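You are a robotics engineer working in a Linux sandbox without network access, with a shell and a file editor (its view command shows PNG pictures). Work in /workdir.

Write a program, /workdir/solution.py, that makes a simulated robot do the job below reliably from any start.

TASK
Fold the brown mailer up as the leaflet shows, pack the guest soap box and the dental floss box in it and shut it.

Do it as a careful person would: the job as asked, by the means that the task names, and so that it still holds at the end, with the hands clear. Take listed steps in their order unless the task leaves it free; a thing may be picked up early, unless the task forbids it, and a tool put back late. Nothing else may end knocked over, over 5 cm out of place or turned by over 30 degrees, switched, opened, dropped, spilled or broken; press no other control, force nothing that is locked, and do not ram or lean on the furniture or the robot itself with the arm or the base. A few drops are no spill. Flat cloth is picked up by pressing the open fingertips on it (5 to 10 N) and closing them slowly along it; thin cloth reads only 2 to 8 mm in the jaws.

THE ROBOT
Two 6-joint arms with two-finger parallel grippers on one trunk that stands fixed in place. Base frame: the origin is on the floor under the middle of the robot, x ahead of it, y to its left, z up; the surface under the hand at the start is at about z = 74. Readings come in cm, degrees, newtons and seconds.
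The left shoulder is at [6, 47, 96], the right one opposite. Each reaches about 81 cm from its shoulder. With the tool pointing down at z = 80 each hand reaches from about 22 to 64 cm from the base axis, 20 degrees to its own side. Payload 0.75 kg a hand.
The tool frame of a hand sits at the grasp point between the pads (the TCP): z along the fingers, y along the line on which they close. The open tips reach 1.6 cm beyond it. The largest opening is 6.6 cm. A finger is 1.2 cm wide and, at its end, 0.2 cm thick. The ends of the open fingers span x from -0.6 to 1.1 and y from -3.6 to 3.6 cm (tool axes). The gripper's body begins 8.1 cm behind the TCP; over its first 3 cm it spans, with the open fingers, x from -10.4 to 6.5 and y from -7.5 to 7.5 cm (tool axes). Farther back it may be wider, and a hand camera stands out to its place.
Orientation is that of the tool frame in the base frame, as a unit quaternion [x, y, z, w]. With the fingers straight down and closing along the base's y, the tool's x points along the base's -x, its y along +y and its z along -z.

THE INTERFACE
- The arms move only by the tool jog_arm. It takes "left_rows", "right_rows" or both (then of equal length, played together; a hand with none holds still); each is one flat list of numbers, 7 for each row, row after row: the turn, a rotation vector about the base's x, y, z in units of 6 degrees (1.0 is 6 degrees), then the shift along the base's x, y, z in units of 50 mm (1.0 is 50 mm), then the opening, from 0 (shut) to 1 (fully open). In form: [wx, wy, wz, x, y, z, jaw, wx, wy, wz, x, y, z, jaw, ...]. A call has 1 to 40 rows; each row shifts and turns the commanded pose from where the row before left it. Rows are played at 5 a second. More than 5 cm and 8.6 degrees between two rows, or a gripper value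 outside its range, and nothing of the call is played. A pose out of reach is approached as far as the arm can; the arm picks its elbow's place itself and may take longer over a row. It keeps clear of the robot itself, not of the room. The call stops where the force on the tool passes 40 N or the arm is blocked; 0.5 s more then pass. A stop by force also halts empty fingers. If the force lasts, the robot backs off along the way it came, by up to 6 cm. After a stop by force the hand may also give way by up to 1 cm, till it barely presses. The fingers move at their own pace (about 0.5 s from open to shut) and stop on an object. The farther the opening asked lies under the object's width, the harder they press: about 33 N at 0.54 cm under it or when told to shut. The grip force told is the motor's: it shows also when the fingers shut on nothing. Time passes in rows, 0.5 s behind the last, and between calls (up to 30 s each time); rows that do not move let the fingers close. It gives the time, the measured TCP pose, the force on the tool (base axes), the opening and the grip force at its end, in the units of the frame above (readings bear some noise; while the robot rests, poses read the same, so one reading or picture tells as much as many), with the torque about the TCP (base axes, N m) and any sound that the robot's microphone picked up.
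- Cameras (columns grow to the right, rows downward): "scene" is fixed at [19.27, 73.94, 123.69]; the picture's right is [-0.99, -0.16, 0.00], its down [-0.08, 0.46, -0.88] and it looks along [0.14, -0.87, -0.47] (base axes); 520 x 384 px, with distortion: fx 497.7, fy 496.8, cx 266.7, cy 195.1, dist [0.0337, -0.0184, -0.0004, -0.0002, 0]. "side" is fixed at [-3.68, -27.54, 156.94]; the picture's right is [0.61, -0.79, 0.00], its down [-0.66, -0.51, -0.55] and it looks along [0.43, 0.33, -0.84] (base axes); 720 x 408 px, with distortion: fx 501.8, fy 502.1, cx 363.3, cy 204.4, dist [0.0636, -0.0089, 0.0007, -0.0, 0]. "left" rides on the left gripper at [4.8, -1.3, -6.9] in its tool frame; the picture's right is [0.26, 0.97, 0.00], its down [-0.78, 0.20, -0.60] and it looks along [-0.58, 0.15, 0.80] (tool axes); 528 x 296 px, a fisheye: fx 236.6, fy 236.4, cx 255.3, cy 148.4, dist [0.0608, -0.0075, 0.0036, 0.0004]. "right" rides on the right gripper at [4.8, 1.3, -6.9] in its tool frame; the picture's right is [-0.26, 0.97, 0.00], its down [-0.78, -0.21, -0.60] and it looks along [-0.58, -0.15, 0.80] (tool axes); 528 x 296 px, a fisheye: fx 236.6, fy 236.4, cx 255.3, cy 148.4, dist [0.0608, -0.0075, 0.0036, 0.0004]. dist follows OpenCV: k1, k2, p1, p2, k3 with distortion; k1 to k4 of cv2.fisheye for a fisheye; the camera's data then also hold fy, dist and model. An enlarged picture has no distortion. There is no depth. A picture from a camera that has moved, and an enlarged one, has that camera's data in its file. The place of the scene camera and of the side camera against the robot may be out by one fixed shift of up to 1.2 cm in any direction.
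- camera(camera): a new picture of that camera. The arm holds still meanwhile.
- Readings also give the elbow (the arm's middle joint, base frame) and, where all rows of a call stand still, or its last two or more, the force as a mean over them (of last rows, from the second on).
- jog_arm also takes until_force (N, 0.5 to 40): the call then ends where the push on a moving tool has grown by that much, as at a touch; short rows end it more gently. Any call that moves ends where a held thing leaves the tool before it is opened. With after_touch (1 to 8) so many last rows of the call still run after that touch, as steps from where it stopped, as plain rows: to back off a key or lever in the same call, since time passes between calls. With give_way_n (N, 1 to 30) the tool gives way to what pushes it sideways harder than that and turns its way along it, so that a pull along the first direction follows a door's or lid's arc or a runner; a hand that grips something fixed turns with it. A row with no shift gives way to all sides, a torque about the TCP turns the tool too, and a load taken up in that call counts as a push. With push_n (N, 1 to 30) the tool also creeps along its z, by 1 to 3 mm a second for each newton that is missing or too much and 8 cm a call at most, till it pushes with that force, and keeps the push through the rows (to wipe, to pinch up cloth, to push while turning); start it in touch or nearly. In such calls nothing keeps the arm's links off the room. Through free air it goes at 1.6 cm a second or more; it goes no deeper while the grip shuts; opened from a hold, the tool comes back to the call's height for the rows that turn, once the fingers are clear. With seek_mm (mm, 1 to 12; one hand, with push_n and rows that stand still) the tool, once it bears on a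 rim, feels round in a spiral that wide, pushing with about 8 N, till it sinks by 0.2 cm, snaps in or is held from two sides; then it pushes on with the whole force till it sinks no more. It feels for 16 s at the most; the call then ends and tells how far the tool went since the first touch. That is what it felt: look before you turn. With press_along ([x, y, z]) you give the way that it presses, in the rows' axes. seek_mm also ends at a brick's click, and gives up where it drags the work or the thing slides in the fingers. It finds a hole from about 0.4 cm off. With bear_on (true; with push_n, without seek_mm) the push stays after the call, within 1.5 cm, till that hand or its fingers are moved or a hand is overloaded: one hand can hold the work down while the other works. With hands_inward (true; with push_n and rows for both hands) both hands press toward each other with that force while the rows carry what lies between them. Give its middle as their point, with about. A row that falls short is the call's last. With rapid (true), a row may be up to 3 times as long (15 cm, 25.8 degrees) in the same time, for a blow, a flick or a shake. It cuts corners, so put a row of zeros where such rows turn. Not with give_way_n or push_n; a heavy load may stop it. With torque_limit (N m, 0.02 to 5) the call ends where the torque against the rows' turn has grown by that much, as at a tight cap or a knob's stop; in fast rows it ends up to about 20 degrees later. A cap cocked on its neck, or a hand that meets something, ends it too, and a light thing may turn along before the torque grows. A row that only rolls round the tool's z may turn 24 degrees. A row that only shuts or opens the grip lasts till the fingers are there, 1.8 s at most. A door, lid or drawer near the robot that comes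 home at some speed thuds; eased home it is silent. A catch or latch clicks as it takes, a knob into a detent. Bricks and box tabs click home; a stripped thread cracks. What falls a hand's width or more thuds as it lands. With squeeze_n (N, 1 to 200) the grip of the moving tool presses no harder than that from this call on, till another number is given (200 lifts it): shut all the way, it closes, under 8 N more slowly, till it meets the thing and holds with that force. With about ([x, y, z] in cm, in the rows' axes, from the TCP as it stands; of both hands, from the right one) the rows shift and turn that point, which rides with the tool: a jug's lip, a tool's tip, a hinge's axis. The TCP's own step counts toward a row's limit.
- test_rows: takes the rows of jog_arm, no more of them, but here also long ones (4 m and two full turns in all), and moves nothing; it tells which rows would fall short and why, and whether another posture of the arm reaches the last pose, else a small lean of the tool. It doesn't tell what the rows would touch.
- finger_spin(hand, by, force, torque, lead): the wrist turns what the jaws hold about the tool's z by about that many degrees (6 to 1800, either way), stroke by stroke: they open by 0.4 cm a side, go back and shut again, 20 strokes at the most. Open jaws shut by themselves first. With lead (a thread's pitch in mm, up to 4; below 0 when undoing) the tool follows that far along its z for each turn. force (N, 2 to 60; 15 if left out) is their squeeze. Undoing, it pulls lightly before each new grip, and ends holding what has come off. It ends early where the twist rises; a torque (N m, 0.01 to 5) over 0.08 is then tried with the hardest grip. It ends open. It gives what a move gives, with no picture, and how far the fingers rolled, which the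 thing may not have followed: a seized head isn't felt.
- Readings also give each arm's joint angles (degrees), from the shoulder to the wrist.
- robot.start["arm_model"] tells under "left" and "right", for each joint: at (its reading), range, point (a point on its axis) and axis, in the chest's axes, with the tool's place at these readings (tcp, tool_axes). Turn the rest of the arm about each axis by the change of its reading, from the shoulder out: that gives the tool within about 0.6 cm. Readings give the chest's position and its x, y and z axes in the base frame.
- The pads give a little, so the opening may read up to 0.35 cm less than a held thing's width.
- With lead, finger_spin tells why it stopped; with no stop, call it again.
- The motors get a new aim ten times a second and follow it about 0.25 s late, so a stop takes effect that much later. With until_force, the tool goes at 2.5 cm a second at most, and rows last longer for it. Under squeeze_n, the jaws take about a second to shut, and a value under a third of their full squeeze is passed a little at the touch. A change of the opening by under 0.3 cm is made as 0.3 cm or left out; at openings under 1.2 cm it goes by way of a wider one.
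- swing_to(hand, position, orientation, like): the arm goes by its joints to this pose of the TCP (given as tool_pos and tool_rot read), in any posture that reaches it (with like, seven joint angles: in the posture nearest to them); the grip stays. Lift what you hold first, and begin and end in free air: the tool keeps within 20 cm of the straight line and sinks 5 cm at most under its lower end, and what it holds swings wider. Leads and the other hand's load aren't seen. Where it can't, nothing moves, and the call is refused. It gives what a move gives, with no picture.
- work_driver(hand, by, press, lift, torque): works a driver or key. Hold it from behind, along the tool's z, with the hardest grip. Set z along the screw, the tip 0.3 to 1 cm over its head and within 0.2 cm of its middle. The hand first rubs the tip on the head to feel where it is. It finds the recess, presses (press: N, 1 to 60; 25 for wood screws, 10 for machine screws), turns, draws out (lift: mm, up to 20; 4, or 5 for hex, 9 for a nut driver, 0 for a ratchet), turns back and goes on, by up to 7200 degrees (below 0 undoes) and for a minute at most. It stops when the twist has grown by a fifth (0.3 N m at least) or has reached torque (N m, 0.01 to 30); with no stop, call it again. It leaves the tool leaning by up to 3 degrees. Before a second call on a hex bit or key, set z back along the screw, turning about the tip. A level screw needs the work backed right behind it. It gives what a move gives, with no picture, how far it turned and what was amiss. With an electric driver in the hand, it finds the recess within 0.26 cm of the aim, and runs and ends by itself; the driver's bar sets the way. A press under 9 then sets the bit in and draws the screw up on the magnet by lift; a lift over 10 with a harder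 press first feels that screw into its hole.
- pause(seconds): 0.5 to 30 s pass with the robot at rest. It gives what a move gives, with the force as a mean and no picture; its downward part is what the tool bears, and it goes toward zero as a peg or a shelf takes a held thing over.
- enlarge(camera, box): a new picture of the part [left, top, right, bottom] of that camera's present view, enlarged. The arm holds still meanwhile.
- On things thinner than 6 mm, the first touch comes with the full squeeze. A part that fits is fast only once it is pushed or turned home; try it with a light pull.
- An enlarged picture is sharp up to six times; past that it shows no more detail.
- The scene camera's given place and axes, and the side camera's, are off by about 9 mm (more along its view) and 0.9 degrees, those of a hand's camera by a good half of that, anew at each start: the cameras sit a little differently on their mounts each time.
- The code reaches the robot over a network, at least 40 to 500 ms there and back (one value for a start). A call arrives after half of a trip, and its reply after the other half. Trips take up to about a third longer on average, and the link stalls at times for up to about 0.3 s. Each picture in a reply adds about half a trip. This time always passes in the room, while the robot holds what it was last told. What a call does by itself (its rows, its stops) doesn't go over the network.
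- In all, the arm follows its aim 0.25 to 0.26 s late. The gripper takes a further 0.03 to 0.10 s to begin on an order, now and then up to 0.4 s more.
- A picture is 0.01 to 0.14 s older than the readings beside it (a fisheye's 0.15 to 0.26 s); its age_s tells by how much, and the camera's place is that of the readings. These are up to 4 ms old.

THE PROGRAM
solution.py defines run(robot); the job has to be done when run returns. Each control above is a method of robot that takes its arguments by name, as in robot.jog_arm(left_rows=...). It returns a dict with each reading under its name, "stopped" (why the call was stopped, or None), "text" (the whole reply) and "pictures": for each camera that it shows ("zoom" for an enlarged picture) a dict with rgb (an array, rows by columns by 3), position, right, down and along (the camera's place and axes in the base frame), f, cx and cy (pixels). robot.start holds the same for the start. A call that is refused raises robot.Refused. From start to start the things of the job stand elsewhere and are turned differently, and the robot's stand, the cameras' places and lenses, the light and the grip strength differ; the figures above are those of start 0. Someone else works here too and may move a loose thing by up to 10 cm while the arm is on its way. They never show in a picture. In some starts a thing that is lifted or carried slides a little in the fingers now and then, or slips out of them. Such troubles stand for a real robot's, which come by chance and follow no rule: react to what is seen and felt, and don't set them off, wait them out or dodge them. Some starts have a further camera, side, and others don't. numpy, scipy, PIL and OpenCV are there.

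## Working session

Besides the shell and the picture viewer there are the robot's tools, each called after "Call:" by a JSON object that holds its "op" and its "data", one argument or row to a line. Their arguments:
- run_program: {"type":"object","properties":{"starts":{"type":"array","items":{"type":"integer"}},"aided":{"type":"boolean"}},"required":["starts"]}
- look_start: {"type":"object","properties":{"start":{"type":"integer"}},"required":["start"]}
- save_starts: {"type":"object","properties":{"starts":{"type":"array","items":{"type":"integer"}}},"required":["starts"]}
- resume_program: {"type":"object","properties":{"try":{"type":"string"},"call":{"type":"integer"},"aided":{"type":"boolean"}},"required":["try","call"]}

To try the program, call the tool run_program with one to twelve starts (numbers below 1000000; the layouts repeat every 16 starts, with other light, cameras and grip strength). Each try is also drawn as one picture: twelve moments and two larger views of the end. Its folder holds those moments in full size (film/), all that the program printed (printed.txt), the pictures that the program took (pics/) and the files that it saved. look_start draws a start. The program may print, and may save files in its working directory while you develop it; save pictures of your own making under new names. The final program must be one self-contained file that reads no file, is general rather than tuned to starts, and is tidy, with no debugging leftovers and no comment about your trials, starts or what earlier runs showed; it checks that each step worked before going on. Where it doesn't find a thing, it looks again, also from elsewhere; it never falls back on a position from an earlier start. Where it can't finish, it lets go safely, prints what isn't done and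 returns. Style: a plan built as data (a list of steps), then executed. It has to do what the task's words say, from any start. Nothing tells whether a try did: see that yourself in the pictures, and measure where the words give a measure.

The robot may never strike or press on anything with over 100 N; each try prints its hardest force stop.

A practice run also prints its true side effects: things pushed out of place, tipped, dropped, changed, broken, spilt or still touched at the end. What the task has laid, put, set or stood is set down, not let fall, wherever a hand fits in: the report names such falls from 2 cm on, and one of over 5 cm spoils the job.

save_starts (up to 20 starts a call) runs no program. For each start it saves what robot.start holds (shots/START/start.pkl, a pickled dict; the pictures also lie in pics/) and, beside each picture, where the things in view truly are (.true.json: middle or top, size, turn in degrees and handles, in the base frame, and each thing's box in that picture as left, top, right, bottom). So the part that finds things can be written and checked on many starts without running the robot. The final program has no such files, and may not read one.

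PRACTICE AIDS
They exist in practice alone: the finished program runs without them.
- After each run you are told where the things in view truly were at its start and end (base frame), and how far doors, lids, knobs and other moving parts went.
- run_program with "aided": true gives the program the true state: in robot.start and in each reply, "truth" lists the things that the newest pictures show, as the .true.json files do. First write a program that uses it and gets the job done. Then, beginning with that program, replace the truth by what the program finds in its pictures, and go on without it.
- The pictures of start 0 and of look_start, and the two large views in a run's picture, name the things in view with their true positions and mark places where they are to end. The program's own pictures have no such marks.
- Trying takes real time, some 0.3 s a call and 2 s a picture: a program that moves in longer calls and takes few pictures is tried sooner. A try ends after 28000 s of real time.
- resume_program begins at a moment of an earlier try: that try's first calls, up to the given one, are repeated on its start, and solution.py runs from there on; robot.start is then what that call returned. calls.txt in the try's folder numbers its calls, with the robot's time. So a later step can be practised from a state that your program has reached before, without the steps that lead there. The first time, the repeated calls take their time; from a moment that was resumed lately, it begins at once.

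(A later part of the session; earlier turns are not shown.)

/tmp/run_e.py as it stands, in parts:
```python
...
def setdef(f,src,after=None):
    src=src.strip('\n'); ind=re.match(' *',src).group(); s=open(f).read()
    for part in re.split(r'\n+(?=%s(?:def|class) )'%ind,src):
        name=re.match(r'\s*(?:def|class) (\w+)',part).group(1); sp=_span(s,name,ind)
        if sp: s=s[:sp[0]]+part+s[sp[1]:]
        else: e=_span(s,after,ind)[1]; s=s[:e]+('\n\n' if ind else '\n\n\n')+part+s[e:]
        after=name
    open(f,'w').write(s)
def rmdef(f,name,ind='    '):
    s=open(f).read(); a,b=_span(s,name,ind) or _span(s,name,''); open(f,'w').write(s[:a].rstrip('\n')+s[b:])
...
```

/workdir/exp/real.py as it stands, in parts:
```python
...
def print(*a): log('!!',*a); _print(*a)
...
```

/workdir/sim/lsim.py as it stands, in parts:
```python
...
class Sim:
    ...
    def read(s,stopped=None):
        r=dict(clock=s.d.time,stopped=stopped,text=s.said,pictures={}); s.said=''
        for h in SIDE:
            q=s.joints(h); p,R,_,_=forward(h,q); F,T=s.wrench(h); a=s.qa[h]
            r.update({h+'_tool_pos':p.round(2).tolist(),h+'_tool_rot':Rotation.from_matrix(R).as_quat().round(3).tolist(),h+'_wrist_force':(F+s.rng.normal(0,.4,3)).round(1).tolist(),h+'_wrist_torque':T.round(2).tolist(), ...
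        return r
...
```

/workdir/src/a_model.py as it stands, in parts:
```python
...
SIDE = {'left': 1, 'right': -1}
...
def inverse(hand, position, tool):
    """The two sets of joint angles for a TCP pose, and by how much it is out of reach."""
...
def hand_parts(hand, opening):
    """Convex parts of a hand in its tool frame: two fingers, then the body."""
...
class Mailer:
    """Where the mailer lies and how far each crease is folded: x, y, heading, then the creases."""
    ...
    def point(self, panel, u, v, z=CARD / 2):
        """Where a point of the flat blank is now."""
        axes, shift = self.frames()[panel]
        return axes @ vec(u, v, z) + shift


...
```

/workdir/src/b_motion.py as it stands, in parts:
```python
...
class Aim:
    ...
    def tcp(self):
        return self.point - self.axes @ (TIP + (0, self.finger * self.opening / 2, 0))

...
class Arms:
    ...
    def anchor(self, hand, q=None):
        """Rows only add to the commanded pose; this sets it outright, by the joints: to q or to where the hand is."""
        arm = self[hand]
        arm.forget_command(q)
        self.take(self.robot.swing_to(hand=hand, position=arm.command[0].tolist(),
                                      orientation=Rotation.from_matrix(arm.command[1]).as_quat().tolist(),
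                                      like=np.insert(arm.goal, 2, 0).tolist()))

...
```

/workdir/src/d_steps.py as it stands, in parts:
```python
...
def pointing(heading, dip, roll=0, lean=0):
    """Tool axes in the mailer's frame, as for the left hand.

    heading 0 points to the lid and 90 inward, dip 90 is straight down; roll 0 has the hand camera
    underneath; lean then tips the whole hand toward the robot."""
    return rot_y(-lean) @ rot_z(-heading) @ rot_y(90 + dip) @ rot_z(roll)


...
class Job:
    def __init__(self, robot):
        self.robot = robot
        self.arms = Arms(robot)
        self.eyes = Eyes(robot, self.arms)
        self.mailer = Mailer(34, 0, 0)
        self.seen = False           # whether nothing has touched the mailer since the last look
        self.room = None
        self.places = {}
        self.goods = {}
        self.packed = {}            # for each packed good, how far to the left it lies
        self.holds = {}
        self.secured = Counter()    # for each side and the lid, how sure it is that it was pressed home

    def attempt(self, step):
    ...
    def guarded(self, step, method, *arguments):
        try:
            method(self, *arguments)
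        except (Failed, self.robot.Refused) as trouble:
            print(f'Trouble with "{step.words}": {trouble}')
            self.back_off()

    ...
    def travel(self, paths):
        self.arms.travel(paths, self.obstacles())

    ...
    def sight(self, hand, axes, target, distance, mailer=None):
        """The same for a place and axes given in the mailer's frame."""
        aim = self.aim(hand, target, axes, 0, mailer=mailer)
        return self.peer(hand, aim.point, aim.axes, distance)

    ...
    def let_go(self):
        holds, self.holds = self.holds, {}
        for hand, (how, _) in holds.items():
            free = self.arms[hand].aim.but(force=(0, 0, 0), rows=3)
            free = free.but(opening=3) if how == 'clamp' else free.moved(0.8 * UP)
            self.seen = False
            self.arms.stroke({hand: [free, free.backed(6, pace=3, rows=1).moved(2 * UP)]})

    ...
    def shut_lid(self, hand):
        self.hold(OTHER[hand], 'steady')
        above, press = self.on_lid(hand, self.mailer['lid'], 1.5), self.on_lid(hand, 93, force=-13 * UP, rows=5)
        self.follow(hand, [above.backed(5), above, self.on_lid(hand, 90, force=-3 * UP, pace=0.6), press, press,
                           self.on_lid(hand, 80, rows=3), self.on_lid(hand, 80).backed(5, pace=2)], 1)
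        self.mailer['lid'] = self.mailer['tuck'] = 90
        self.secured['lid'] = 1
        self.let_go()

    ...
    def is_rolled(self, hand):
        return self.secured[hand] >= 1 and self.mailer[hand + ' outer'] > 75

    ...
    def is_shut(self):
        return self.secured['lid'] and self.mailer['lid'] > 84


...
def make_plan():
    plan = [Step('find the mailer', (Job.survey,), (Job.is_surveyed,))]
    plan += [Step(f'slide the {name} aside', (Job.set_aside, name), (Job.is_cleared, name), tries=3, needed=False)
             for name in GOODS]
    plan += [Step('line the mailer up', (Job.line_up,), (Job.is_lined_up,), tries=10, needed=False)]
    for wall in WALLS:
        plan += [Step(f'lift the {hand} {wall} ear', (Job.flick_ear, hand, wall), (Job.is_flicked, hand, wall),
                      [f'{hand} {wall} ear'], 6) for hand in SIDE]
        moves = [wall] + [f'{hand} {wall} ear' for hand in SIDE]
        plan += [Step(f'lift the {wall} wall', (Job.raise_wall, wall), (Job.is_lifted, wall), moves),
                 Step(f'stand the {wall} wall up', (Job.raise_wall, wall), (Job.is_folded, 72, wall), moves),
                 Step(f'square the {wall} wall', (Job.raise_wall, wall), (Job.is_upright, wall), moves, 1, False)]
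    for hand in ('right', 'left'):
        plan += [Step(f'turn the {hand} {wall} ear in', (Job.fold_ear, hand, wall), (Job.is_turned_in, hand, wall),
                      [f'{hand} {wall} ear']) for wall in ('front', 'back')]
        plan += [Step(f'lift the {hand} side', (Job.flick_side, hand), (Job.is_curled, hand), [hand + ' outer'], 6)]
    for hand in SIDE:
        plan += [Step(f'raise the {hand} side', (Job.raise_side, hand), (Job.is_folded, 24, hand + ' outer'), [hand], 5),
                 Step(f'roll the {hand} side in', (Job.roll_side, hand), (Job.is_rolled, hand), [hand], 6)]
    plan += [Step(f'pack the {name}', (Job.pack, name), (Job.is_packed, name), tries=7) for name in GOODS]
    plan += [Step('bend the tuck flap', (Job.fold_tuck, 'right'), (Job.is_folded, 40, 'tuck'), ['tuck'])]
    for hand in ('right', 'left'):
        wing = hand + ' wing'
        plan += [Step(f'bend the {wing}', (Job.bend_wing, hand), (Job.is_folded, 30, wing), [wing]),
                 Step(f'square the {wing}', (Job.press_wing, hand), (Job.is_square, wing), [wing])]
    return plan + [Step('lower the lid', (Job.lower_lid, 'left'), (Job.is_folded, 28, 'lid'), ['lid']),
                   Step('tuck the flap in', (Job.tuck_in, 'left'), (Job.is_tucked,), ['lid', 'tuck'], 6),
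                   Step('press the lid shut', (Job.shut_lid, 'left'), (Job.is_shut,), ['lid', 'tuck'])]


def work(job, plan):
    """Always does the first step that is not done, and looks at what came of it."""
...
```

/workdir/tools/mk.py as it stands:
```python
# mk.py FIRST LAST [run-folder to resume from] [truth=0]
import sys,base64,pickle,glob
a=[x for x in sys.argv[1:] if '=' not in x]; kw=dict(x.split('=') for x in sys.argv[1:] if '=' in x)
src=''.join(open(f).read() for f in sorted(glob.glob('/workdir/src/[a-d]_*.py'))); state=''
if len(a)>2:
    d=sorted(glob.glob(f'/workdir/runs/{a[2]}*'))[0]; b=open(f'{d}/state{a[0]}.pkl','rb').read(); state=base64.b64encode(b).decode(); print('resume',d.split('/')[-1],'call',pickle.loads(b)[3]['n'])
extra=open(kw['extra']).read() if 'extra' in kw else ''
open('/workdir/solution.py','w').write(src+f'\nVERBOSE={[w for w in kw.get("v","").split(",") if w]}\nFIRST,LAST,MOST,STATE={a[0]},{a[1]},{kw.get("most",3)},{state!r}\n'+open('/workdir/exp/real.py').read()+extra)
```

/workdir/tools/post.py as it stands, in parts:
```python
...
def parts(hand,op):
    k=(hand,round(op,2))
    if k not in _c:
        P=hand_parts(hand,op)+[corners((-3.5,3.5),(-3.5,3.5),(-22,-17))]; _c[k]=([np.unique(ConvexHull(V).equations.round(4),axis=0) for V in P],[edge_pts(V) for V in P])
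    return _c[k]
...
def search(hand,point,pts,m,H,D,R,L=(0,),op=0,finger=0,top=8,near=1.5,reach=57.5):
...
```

```bash
cd /workdir && python3 - <<'EOF'
import re
s=open('src/a_model.py').read()
m=re.search(r'def hand_parts.*?\n\n\n',s,re.S)
open('sim/parts.py','w').write(m.group(0))
EOF
sed -n 1,12p sim/lsim.py | cut -c1-200; sed -n 1,8p tools/post.py | cut -c1-200; cat exp/real.py | cut -c1-260
```

```text
# local replica of the robot + mailer, for prototyping only
import numpy as np, mujoco, cv2, pickle, sys
from scipy.spatial import ConvexHull
exec(open('/workdir/src/a_model.py').read())
LAY={0:(27.7,3.2,-115,43,25.8,35.5,-22.6),1:(32.8,1,-114,45.9,35.8,29.4,-27.3),2:(34.9,-9.3,-129,39.8,27.1,32.8,-36.1),3:(43.6,0.8,-157,67.2,34.4,26.8,-20),4:(28,-10.1,-110,40.8,23.8,49.5,-33.3),5:(33
 -1:(33,0,-90,46,38,44,-38)}
def S(v,k=0.01): return ' '.join('%.6g'%(x*k) for x in np.ravel(v))
WALLS_=("back","front")
class Refused(Exception): pass
class Sim:
    Refused=Refused; latched=(); said=''
    def __init__(s,layout=-1,seed=0,noise=1.0,**kw):
# posture search helpers: exec this file
import sys; sys.path.insert(0,'/workdir/sim')
from scipy.spatial import ConvexHull
import itertools
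for f in('a_model','b_motion','c_vision','d_steps'): exec(open(f'/workdir/src/{f}.py').read())
np.set_printoptions(precision=1,suppress=True,linewidth=200)
FINE={n:panel_points(p['outline'],0.6) for n,p in PANELS.items()}
def edge_pts(V,gap=0.8):


# ======== practice harness
import pickle,base64,time,traceback
from scipy.optimize import least_squares
np.set_printoptions(precision=2,suppress=True,linewidth=200)
_log=open('log.txt','w')
def ab(n): return ''.join(w[0] for w in n.split()) if ' ' in n else n
def short(t,ref=None,lim=2.5): return 'M %.1f %.1f %.1f | '%tuple(t[:3])+' '.join('%s=%.0f'%(ab(n),a) for i,(n,a) in enumerate(zip(CREASES,t[3:])) if abs(a-(0 if ref is None else ref[3+i]))>lim)
NAMES={'back wall':'back','front wall':'front','lid':'lid','tuck flap':'tuck',**{f'{s} {a}':f'{s} {b}' for s in SIDE for a,b in(('outer wall','outer'),('wall top','top'),('inner wall','inner'),('back ear','back ear'),('front ear','front ear'),('lid wing','wing
CENTRE={n:(lambda m:(m['m10']/m['m00'],m['m01']/m['m00']))(cv2.moments(p['outline'].astype(np.float32))) for n,p in PANELS.items()}
class Spy:
    def __init__(s,robot): s.robot=robot; s.n=0; s.start=robot.start; s.Refused=robot.Refused; s.true=Mailer(0,0,0); s.things={}; s.scene=robot.start.get('pictures',{}).get('scene'); s.t=0; s.fresh=set(); s.note(robot.start); s.shown=s.true.state*0
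    def note(s,r):
        t=r.get('truth') or []; s.t=r.get('clock',s.t)
        seen={}
        for x in (t['things'] if isinstance(t,dict) else t):
            n=x['name'].replace('brown mailer ',''); s.things[n]=x
            if n=='brown mailer': s.true.state[:3]=(*x['centre'][:2],wrap(x['yaw']+90))
            if n in NAMES and 'now' in x: s.true[NAMES[n]]=x['now']; s.fresh.add(NAMES[n]); seen[NAMES[n]]=x['centre']
        lost=[c for c in CREASES if c not in seen and any(carried_by(c,n) for n in seen)]
        if lost and r.get('pictures'):
            was=np.array([s.true[c] for c in lost])
            def res(a):
                for c,v in zip(lost,a): s.true[c]=v
                return np.concatenate([s.true.point(n,*CENTRE[n])-c for n,c in seen.items()]+[(a-was)*0.004])
            if np.abs(res(was)).max()>0.35: res(least_squares(res,was).x)
    def __getattr__(s,name):
        def f(**k):
            r=getattr(s.robot,name)(**k); s.n+=1; s.note(r)
            if r.get('stopped'): log('   STOP call',s.n,r['stopped'])
            if name not in('camera','enlarge'):
                for l in r['text'].split('\n'):
                    if l and not re.match(r'(left|right)(_tool|_wrist|_grip|_joint|_elbow|_mean| joints)|chest|clock|stop',l): log('   TXT call',s.n,l[:200])
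            return r
        return f
    def zoom(s,P,half):
        p=s.scene; H,W=p['rgb'].shape[:2]; u,v=View(p).project(P); k=half*p['f']/np.linalg.norm(P-p['position'])
        a=min(k*W/H,W/2); k=a*H/W; u=np.clip(u,a,W-a); v=np.clip(v,k,H-k)
        return s.enlarge(camera='scene',box=[int(u-a),int(v-k),int(u+a),int(v+k)])
    def peek(s,tag,wide=True,views=(),guess=None):
        if not s.things: return
        if wide: s.fresh=set(); s.zoom(s.true.at(0,0,7),14)
        if 'left front ear' not in s.fresh and 40<s.true['front'] and s.true['left inner']<60: s.zoom(s.true.point('left front ear',-9,9),1.5)
        if not {'lid','tuck','left wing'}<=s.fresh and s.true['back']>40: s.zoom(s.true.point('lid',20,7),2.5)
        if s.true['left inner']>60 and s.true['right inner']>60:
            for n in('tuck','left wing','right wing','lid'):
                if n not in s.fresh: s.zoom((guess or s.true).point(n,*CENTRE[n]),1.5)
                for v in views:
                    a,b=v.project((guess or s.true).point(n,*CENTRE[n]))
                    if n not in s.fresh and 16<a<510 and 10<b<285: s.enlarge(camera=v.hand,box=[int(a-15),int(b-9),int(a+15),int(b+9)])
        m=s.things['brown mailer']
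        log('  ',tag,'c%d'%s.n,short(s.true.state,s.shown,LIM),'tilt %s'%m['tilt'] if m['tilt'] else ''); s.shown=np.where(np.abs(s.true.state-s.shown)>LIM,s.true.state,s.shown)
LIM=0.7 if 'fine' in VERBOSE else 2.5
_run=run; _Job=Job; _print=print
def log(*a,**k): _print(*a,file=_log,flush=True,**k)
def print(*a): log('!!',*a); _print(*a)
class Enough(BaseException): pass
def run(robot):
    spy=Spy(robot); job=Job(spy); eyes=job.eyes; record=[]; step=[0,FIRST]; PLAN=make_plan(); tried=Counter()
    if STATE:
        A,J,E,S=pickle.loads(base64.b64decode(STATE))
        for h in SIDE: vars(job.arms[h]).update(A[h]); job.arms[h].read(robot.start); job.arms[h].aim=Aim(**A[h]['aim'])
        vars(job).update(J); job.secured.update(dict.fromkeys(vars(job).pop('clicked',()),1)); vars(eyes).update(E); vars(spy).update(S); job.goods={n:Good(n,*g) for n,g in J.get('goods',{}).items()}
        job.mailer=Mailer(0,0,0); job.mailer.state=job._m; spy.true.state=spy._t; spy.scene['rgb']=np.zeros(spy._shape,np.uint8); spy.camera(camera='scene')
    else:
        for h in SIDE: job.arms.anchor(h)
    def keep(kind,views,**k): record.append(dict(kind=kind,step=step[0],n=step[1],call=spy.n,views=[(v.picture,v.hand,v.reading) for v in views],true=spy.true.state.copy(),things=dict(spy.things),cal=eyes.calibration.copy(),**k))
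    track0,cal0,wait0,spot0,view0,att0=eyes.track,eyes.calibrate,job.arms.wait,eyes.spot,eyes.view,job.attempt
    shown=[job.mailer.state*0]; lastv=[0]
    def view(h): lastv[0]=view0(h); return lastv[0]
    def track(views,guess,*a,**k):
        m,sh=track0(views,guess,*a,**k); keep('track',views,guess=guess.state.copy(),args=(a,k),got=m.state.copy(),fresh=set(spy.fresh))
        err=(m.state-spy.true.state)*np.r_[1,1,1,[c in spy.fresh for c in CREASES]]; spy.fresh=set()
        if sh<0.5 or spy.things and np.any(np.abs(err)>doubts(.5,2,6)): log('      err',short(err,lim=6),'share %.2f'%sh)
        return m,sh
    def spot(hand,name,near=None):
        g=spot0(hand,name,near); keep('spot',[lastv[0]],name=name,near=near); t=spy.things.get(name)
        if not g: log('      spot none',name,near)
        elif t and ('spot' in VERBOSE or np.abs(g.place[:2]-t['centre'][:2]).max()>.7 or abs(wrap(g.heading-t['yaw'],180))>5): log('      spot',g.place[:2].round(1),'err',(g.place[:2]-t['centre'][:2]).round(1),round(wrap(g.heading-t['yaw'],180)))
        return g
    def calibrate(views,guess,*a,**k):
        out=cal0(views,guess,*a,**k); keep('cal',views,guess=guess.state.copy()); log('   cal',out[0].state[:3],'err',out[0].state[:3]-spy.true.state[:3],'share %.2f'%out[1]); return out
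    stroke0=job.arms.stroke
    def stroke(paths,**k):
        stroke0(paths,**k)
        if any(w in PLAN[step[0]].words for w in VERBOSE):
            for h in paths: a=job.arms[h]; log('     ',h[0],'aim',job.mailer.local(a.aim.point),'d',job.mailer.local(a.pose(a.aim.finger).point)-job.mailer.local(a.aim.point),'F',a.force.round(),a.width)
    job.arms.stroke=stroke
    def wait(t):
        wait0(t)
        if t>=1 and any(w in PLAN[step[0]].words for w in VERBOSE): spy.peek('wait')
        spy.fresh=set()
    def attempt(st):
        i=step[0]=[p.words for p in PLAN].index(st.words); tried[i]+=1
        if i>LAST or tried[i]>MOST: raise Enough()
        att0(st); step[1]+=1; m=job.mailer.state
        log('#%d [%d] %s t%.0f c%d'%(step[1],i,st.words.replace('the ',''),spy.t,spy.n),short(m,shown[0],3.5),*[g.place[:2].round(1) for n,g in job.goods.items() if n in st.words],'' if st.done[0](job,*st.done[1:]) else 'UNDONE'); shown[0]=np.where(np.abs(m-sh
        pickle.dump(({h:vars(a)|{'aim':vars(a.aim)} for h,a in job.arms.arms.items()},{k:v for k,v in vars(job).items() if k not in('arms','eyes','mailer','robot','attempt')}|{'_m':job.mailer.state,'goods':{n:(g.place,g.heading) for n,g in job.goods.items()}},
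    eyes.track,eyes.calibrate,job.arms.wait,eyes.spot,eyes.view,job.attempt=track,calibrate,wait,spot,view,attempt
    try:
        log('LEFT',[s.words for s in work(job,PLAN)][:2]); job.let_go()
    except Enough: pass
    except Exception: log(*[l for l in traceback.format_exc().split('\n') if '^^' not in l and '~~' not in l][-6:],sep='\n')
    pickle.dump(record,open('views.pkl','wb'))

def slow_follow(self, hand, path, settle_at=None, **options):
    self.travel({hand: path})
    if settle_at is not None:
        if settle_at: self.arms.stroke({hand: path[1:settle_at + 1]})
        self.arms.settle(hand)
    rest = path[(settle_at or 0) + 1:]
    if len(rest)<5: return self.arms.stroke({hand: rest}, **options) if rest else None
    for a in rest:
        self.arms.stroke({hand: [a]}, **options); self.arms.robot.peek('x')
        if 'cam' in VERBOSE: self.arms.robot.camera(camera=hand)
if 'slow' in VERBOSE: Job.follow=slow_follow
```

```bash
cd /workdir && tools/e <<'EOF'
rmdef(M,'hand_parts')
sub('/workdir/sim/lsim.py',"exec(open('/workdir/src/a_model.py').read())","exec(open('/workdir/src/a_model.py').read()); exec(open('/workdir/sim/parts.py').read())")
sub('/workdir/tools/post.py',"np.set_printoptions(precision=1","exec(open('/workdir/sim/parts.py').read())\nnp.set_printoptions(precision=1")
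sub(D,"        self.secured = Counter()    # for each side and the lid, how sure it is that it was pressed home\n",
      "        self.secured = dict.fromkeys([*SIDE, 'lid'], False)     # whether each was pressed home\n")
sub(D,"        self.secured['lid'] = 1\n","        self.secured['lid'] = True\n")
sub(D,"self.secured[hand] >= 1 and","self.secured[hand] and")
sub(D,"return self.secured['lid'] and self.mailer['lid'] > 84","return self.seen and self.secured['lid'] and self.mailer['lid'] > 84")
sub(D,"[hand + ' outer'], 6)]","[hand + ' outer'], 8)]")
setdef(D,'''
    def withdraw(self):
        """Lets go of the mailer and lifts both hands well clear of it."""
        with suppress(Failed, self.robot.Refused):
            self.let_go()
        with suppress(Failed, self.robot.Refused):
            self.travel({hand: [self.sight(hand, pointing(90, 84), (0, 10, 0), 38, Mailer(36, 0, 0))] for hand in SIDE})
''',after='back_off')
setdef(D,'''
def run(robot):
    job = Job(robot)
    for hand in SIDE:
        with suppress(robot.Refused):
            job.arms.anchor(hand)
    left = [step.words for step in work(job, make_plan()) if step.needed]
    job.withdraw()
    print('Not done: ' + ', '.join(left) if left else 'The mailer is packed and shut.')
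''')
sub('/workdir/exp/real.py',"[:2]); job.let_go()","[:2]); job.withdraw()")
EOF
cat > tools/final.sh <<'EOF'
#!/bin/bash
cd /workdir && cat src/a_model.py src/b_motion.py src/c_vision.py src/d_steps.py > solution.py && python3 - <<'PY'
import ast,re
s=open('/workdir/solution.py').read(); t=ast.parse(s)
names=set()
for n in ast.walk(t):
    if isinstance(n,(ast.FunctionDef,ast.ClassDef)): names.add(n.name)
    elif isinstance(n,ast.Name) and isinstance(n.ctx,ast.Store): names.add(n.id)
    elif isinstance(n,ast.alias): names.add(n.asname or n.name)
    elif isinstance(n,ast.Attribute) and isinstance(n.ctx,ast.Store): names.add(n.attr)
print('unused:',[n for n in names if len(re.findall(r'\b%s\b'%n,s))<2])
print('long lines:',[i+1 for i,l in enumerate(s.split('\n')) if len(l)>125], 'lines',s.count('\n'))
PY
EOF
chmod +x tools/final.sh; tools/final.sh; grep -n "def withdraw" -B3 -A9 src/d_steps.py; tail -14 src/d_steps.py; sed -n 105,118p src/a_model.py
python3 - <<'EOF'
exec(open('/workdir/solution.py').read())
j=Job.__new__(Job); j.mailer=Mailer(41,0,0)
for h in SIDE:
    a=j.sight(h,pointing(90,84),(0,10,0),38,Mailer(36,0,0)); print(a.point.round(1),[q.round() for q in inverse(h,a.tcp(),a.axes)[0]],inverse(h,a.tcp(),a.axes)[1])
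EOF
```

```text
unused: ['run', '__setitem__']
long lines: [547, 627, 1256, 1271, 1330, 1369] lines 1780
214-                with suppress(Failed, self.robot.Refused):
215-                    self.arms.stroke({hand: [free, free.backed(6, rows=1).moved(2 * UP)]})
216-
217:    def withdraw(self):
218-        """Lets go of the mailer and lifts both hands well clear of it."""
219-        with suppress(Failed, self.robot.Refused):
220-            self.let_go()
221-        with suppress(Failed, self.robot.Refused):
222-            self.travel({hand: [self.sight(hand, pointing(90, 84), (0, 10, 0), 38, Mailer(36, 0, 0))] for hand in SIDE})
223-
224-    def pin(self, hand, place, posture, opening=0, force=19):
225-        """Presses the card down with both fingertips; place is that of the one nearer the lid."""
226-        axes = pointing(*posture)
            return left
        step = left[0]
        tried[step.words] += 1
        job.attempt(step)


def run(robot):
    job = Job(robot)
    for hand in SIDE:
        with suppress(robot.Refused):
            job.arms.anchor(hand)
    left = [step.words for step in work(job, make_plan()) if step.needed]
    job.withdraw()
    print('Not done: ' + ', '.join(left) if left else 'The mailer is packed and shut.')
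    reach = min(distance, LONGEST_REACH)
    heading = np.degrees(np.arctan2(d[1], d[0]))
    lean = np.degrees(np.arccos(d[2] / distance))
    upper = lean - np.degrees(np.arccos((UPPER_ARM ** 2 + reach ** 2 - FOREARM ** 2) / (2 * UPPER_ARM * reach)))
    fore = lean + np.degrees(np.arccos((FOREARM ** 2 + reach ** 2 - UPPER_ARM ** 2) / (2 * FOREARM * reach)))
    w = (rot_z(heading) @ rot_y(fore)).T @ tool
    arm = [s * heading, upper - ELBOW_BEND, fore - upper + ELBOW_BEND]
    sets = [np.r_[arm, np.degrees([s * np.arctan2(g * w[1, 2], g * w[0, 2]), g * np.arccos(np.clip(w[2, 2], -1, 1)),
                                   s * np.arctan2(g * w[2, 1], -g * w[2, 0])])] for g in (1, -1)]
    return sets, distance - reach


def corners(xs, ys, zs):
    return np.array([(x, y, z) for x in xs for y in ys for z in zs], float)
[34.3 22.7 99.3] [array([ 38.,   1.,  99.,   5.,  76., -53.]), array([  38.,    1.,   99., -175.,  -76.,  127.])] 0.0
[ 34.3 -22.7  99.3] [array([ 38.,   1.,  99.,   5.,  76., -53.]), array([  38.,    1.,   99., -175.,  -76.,  127.])] 0.0
```

```bash
cd /workdir && python3 tools/mk.py 0 99 most=10
```

```text
(no output)
```

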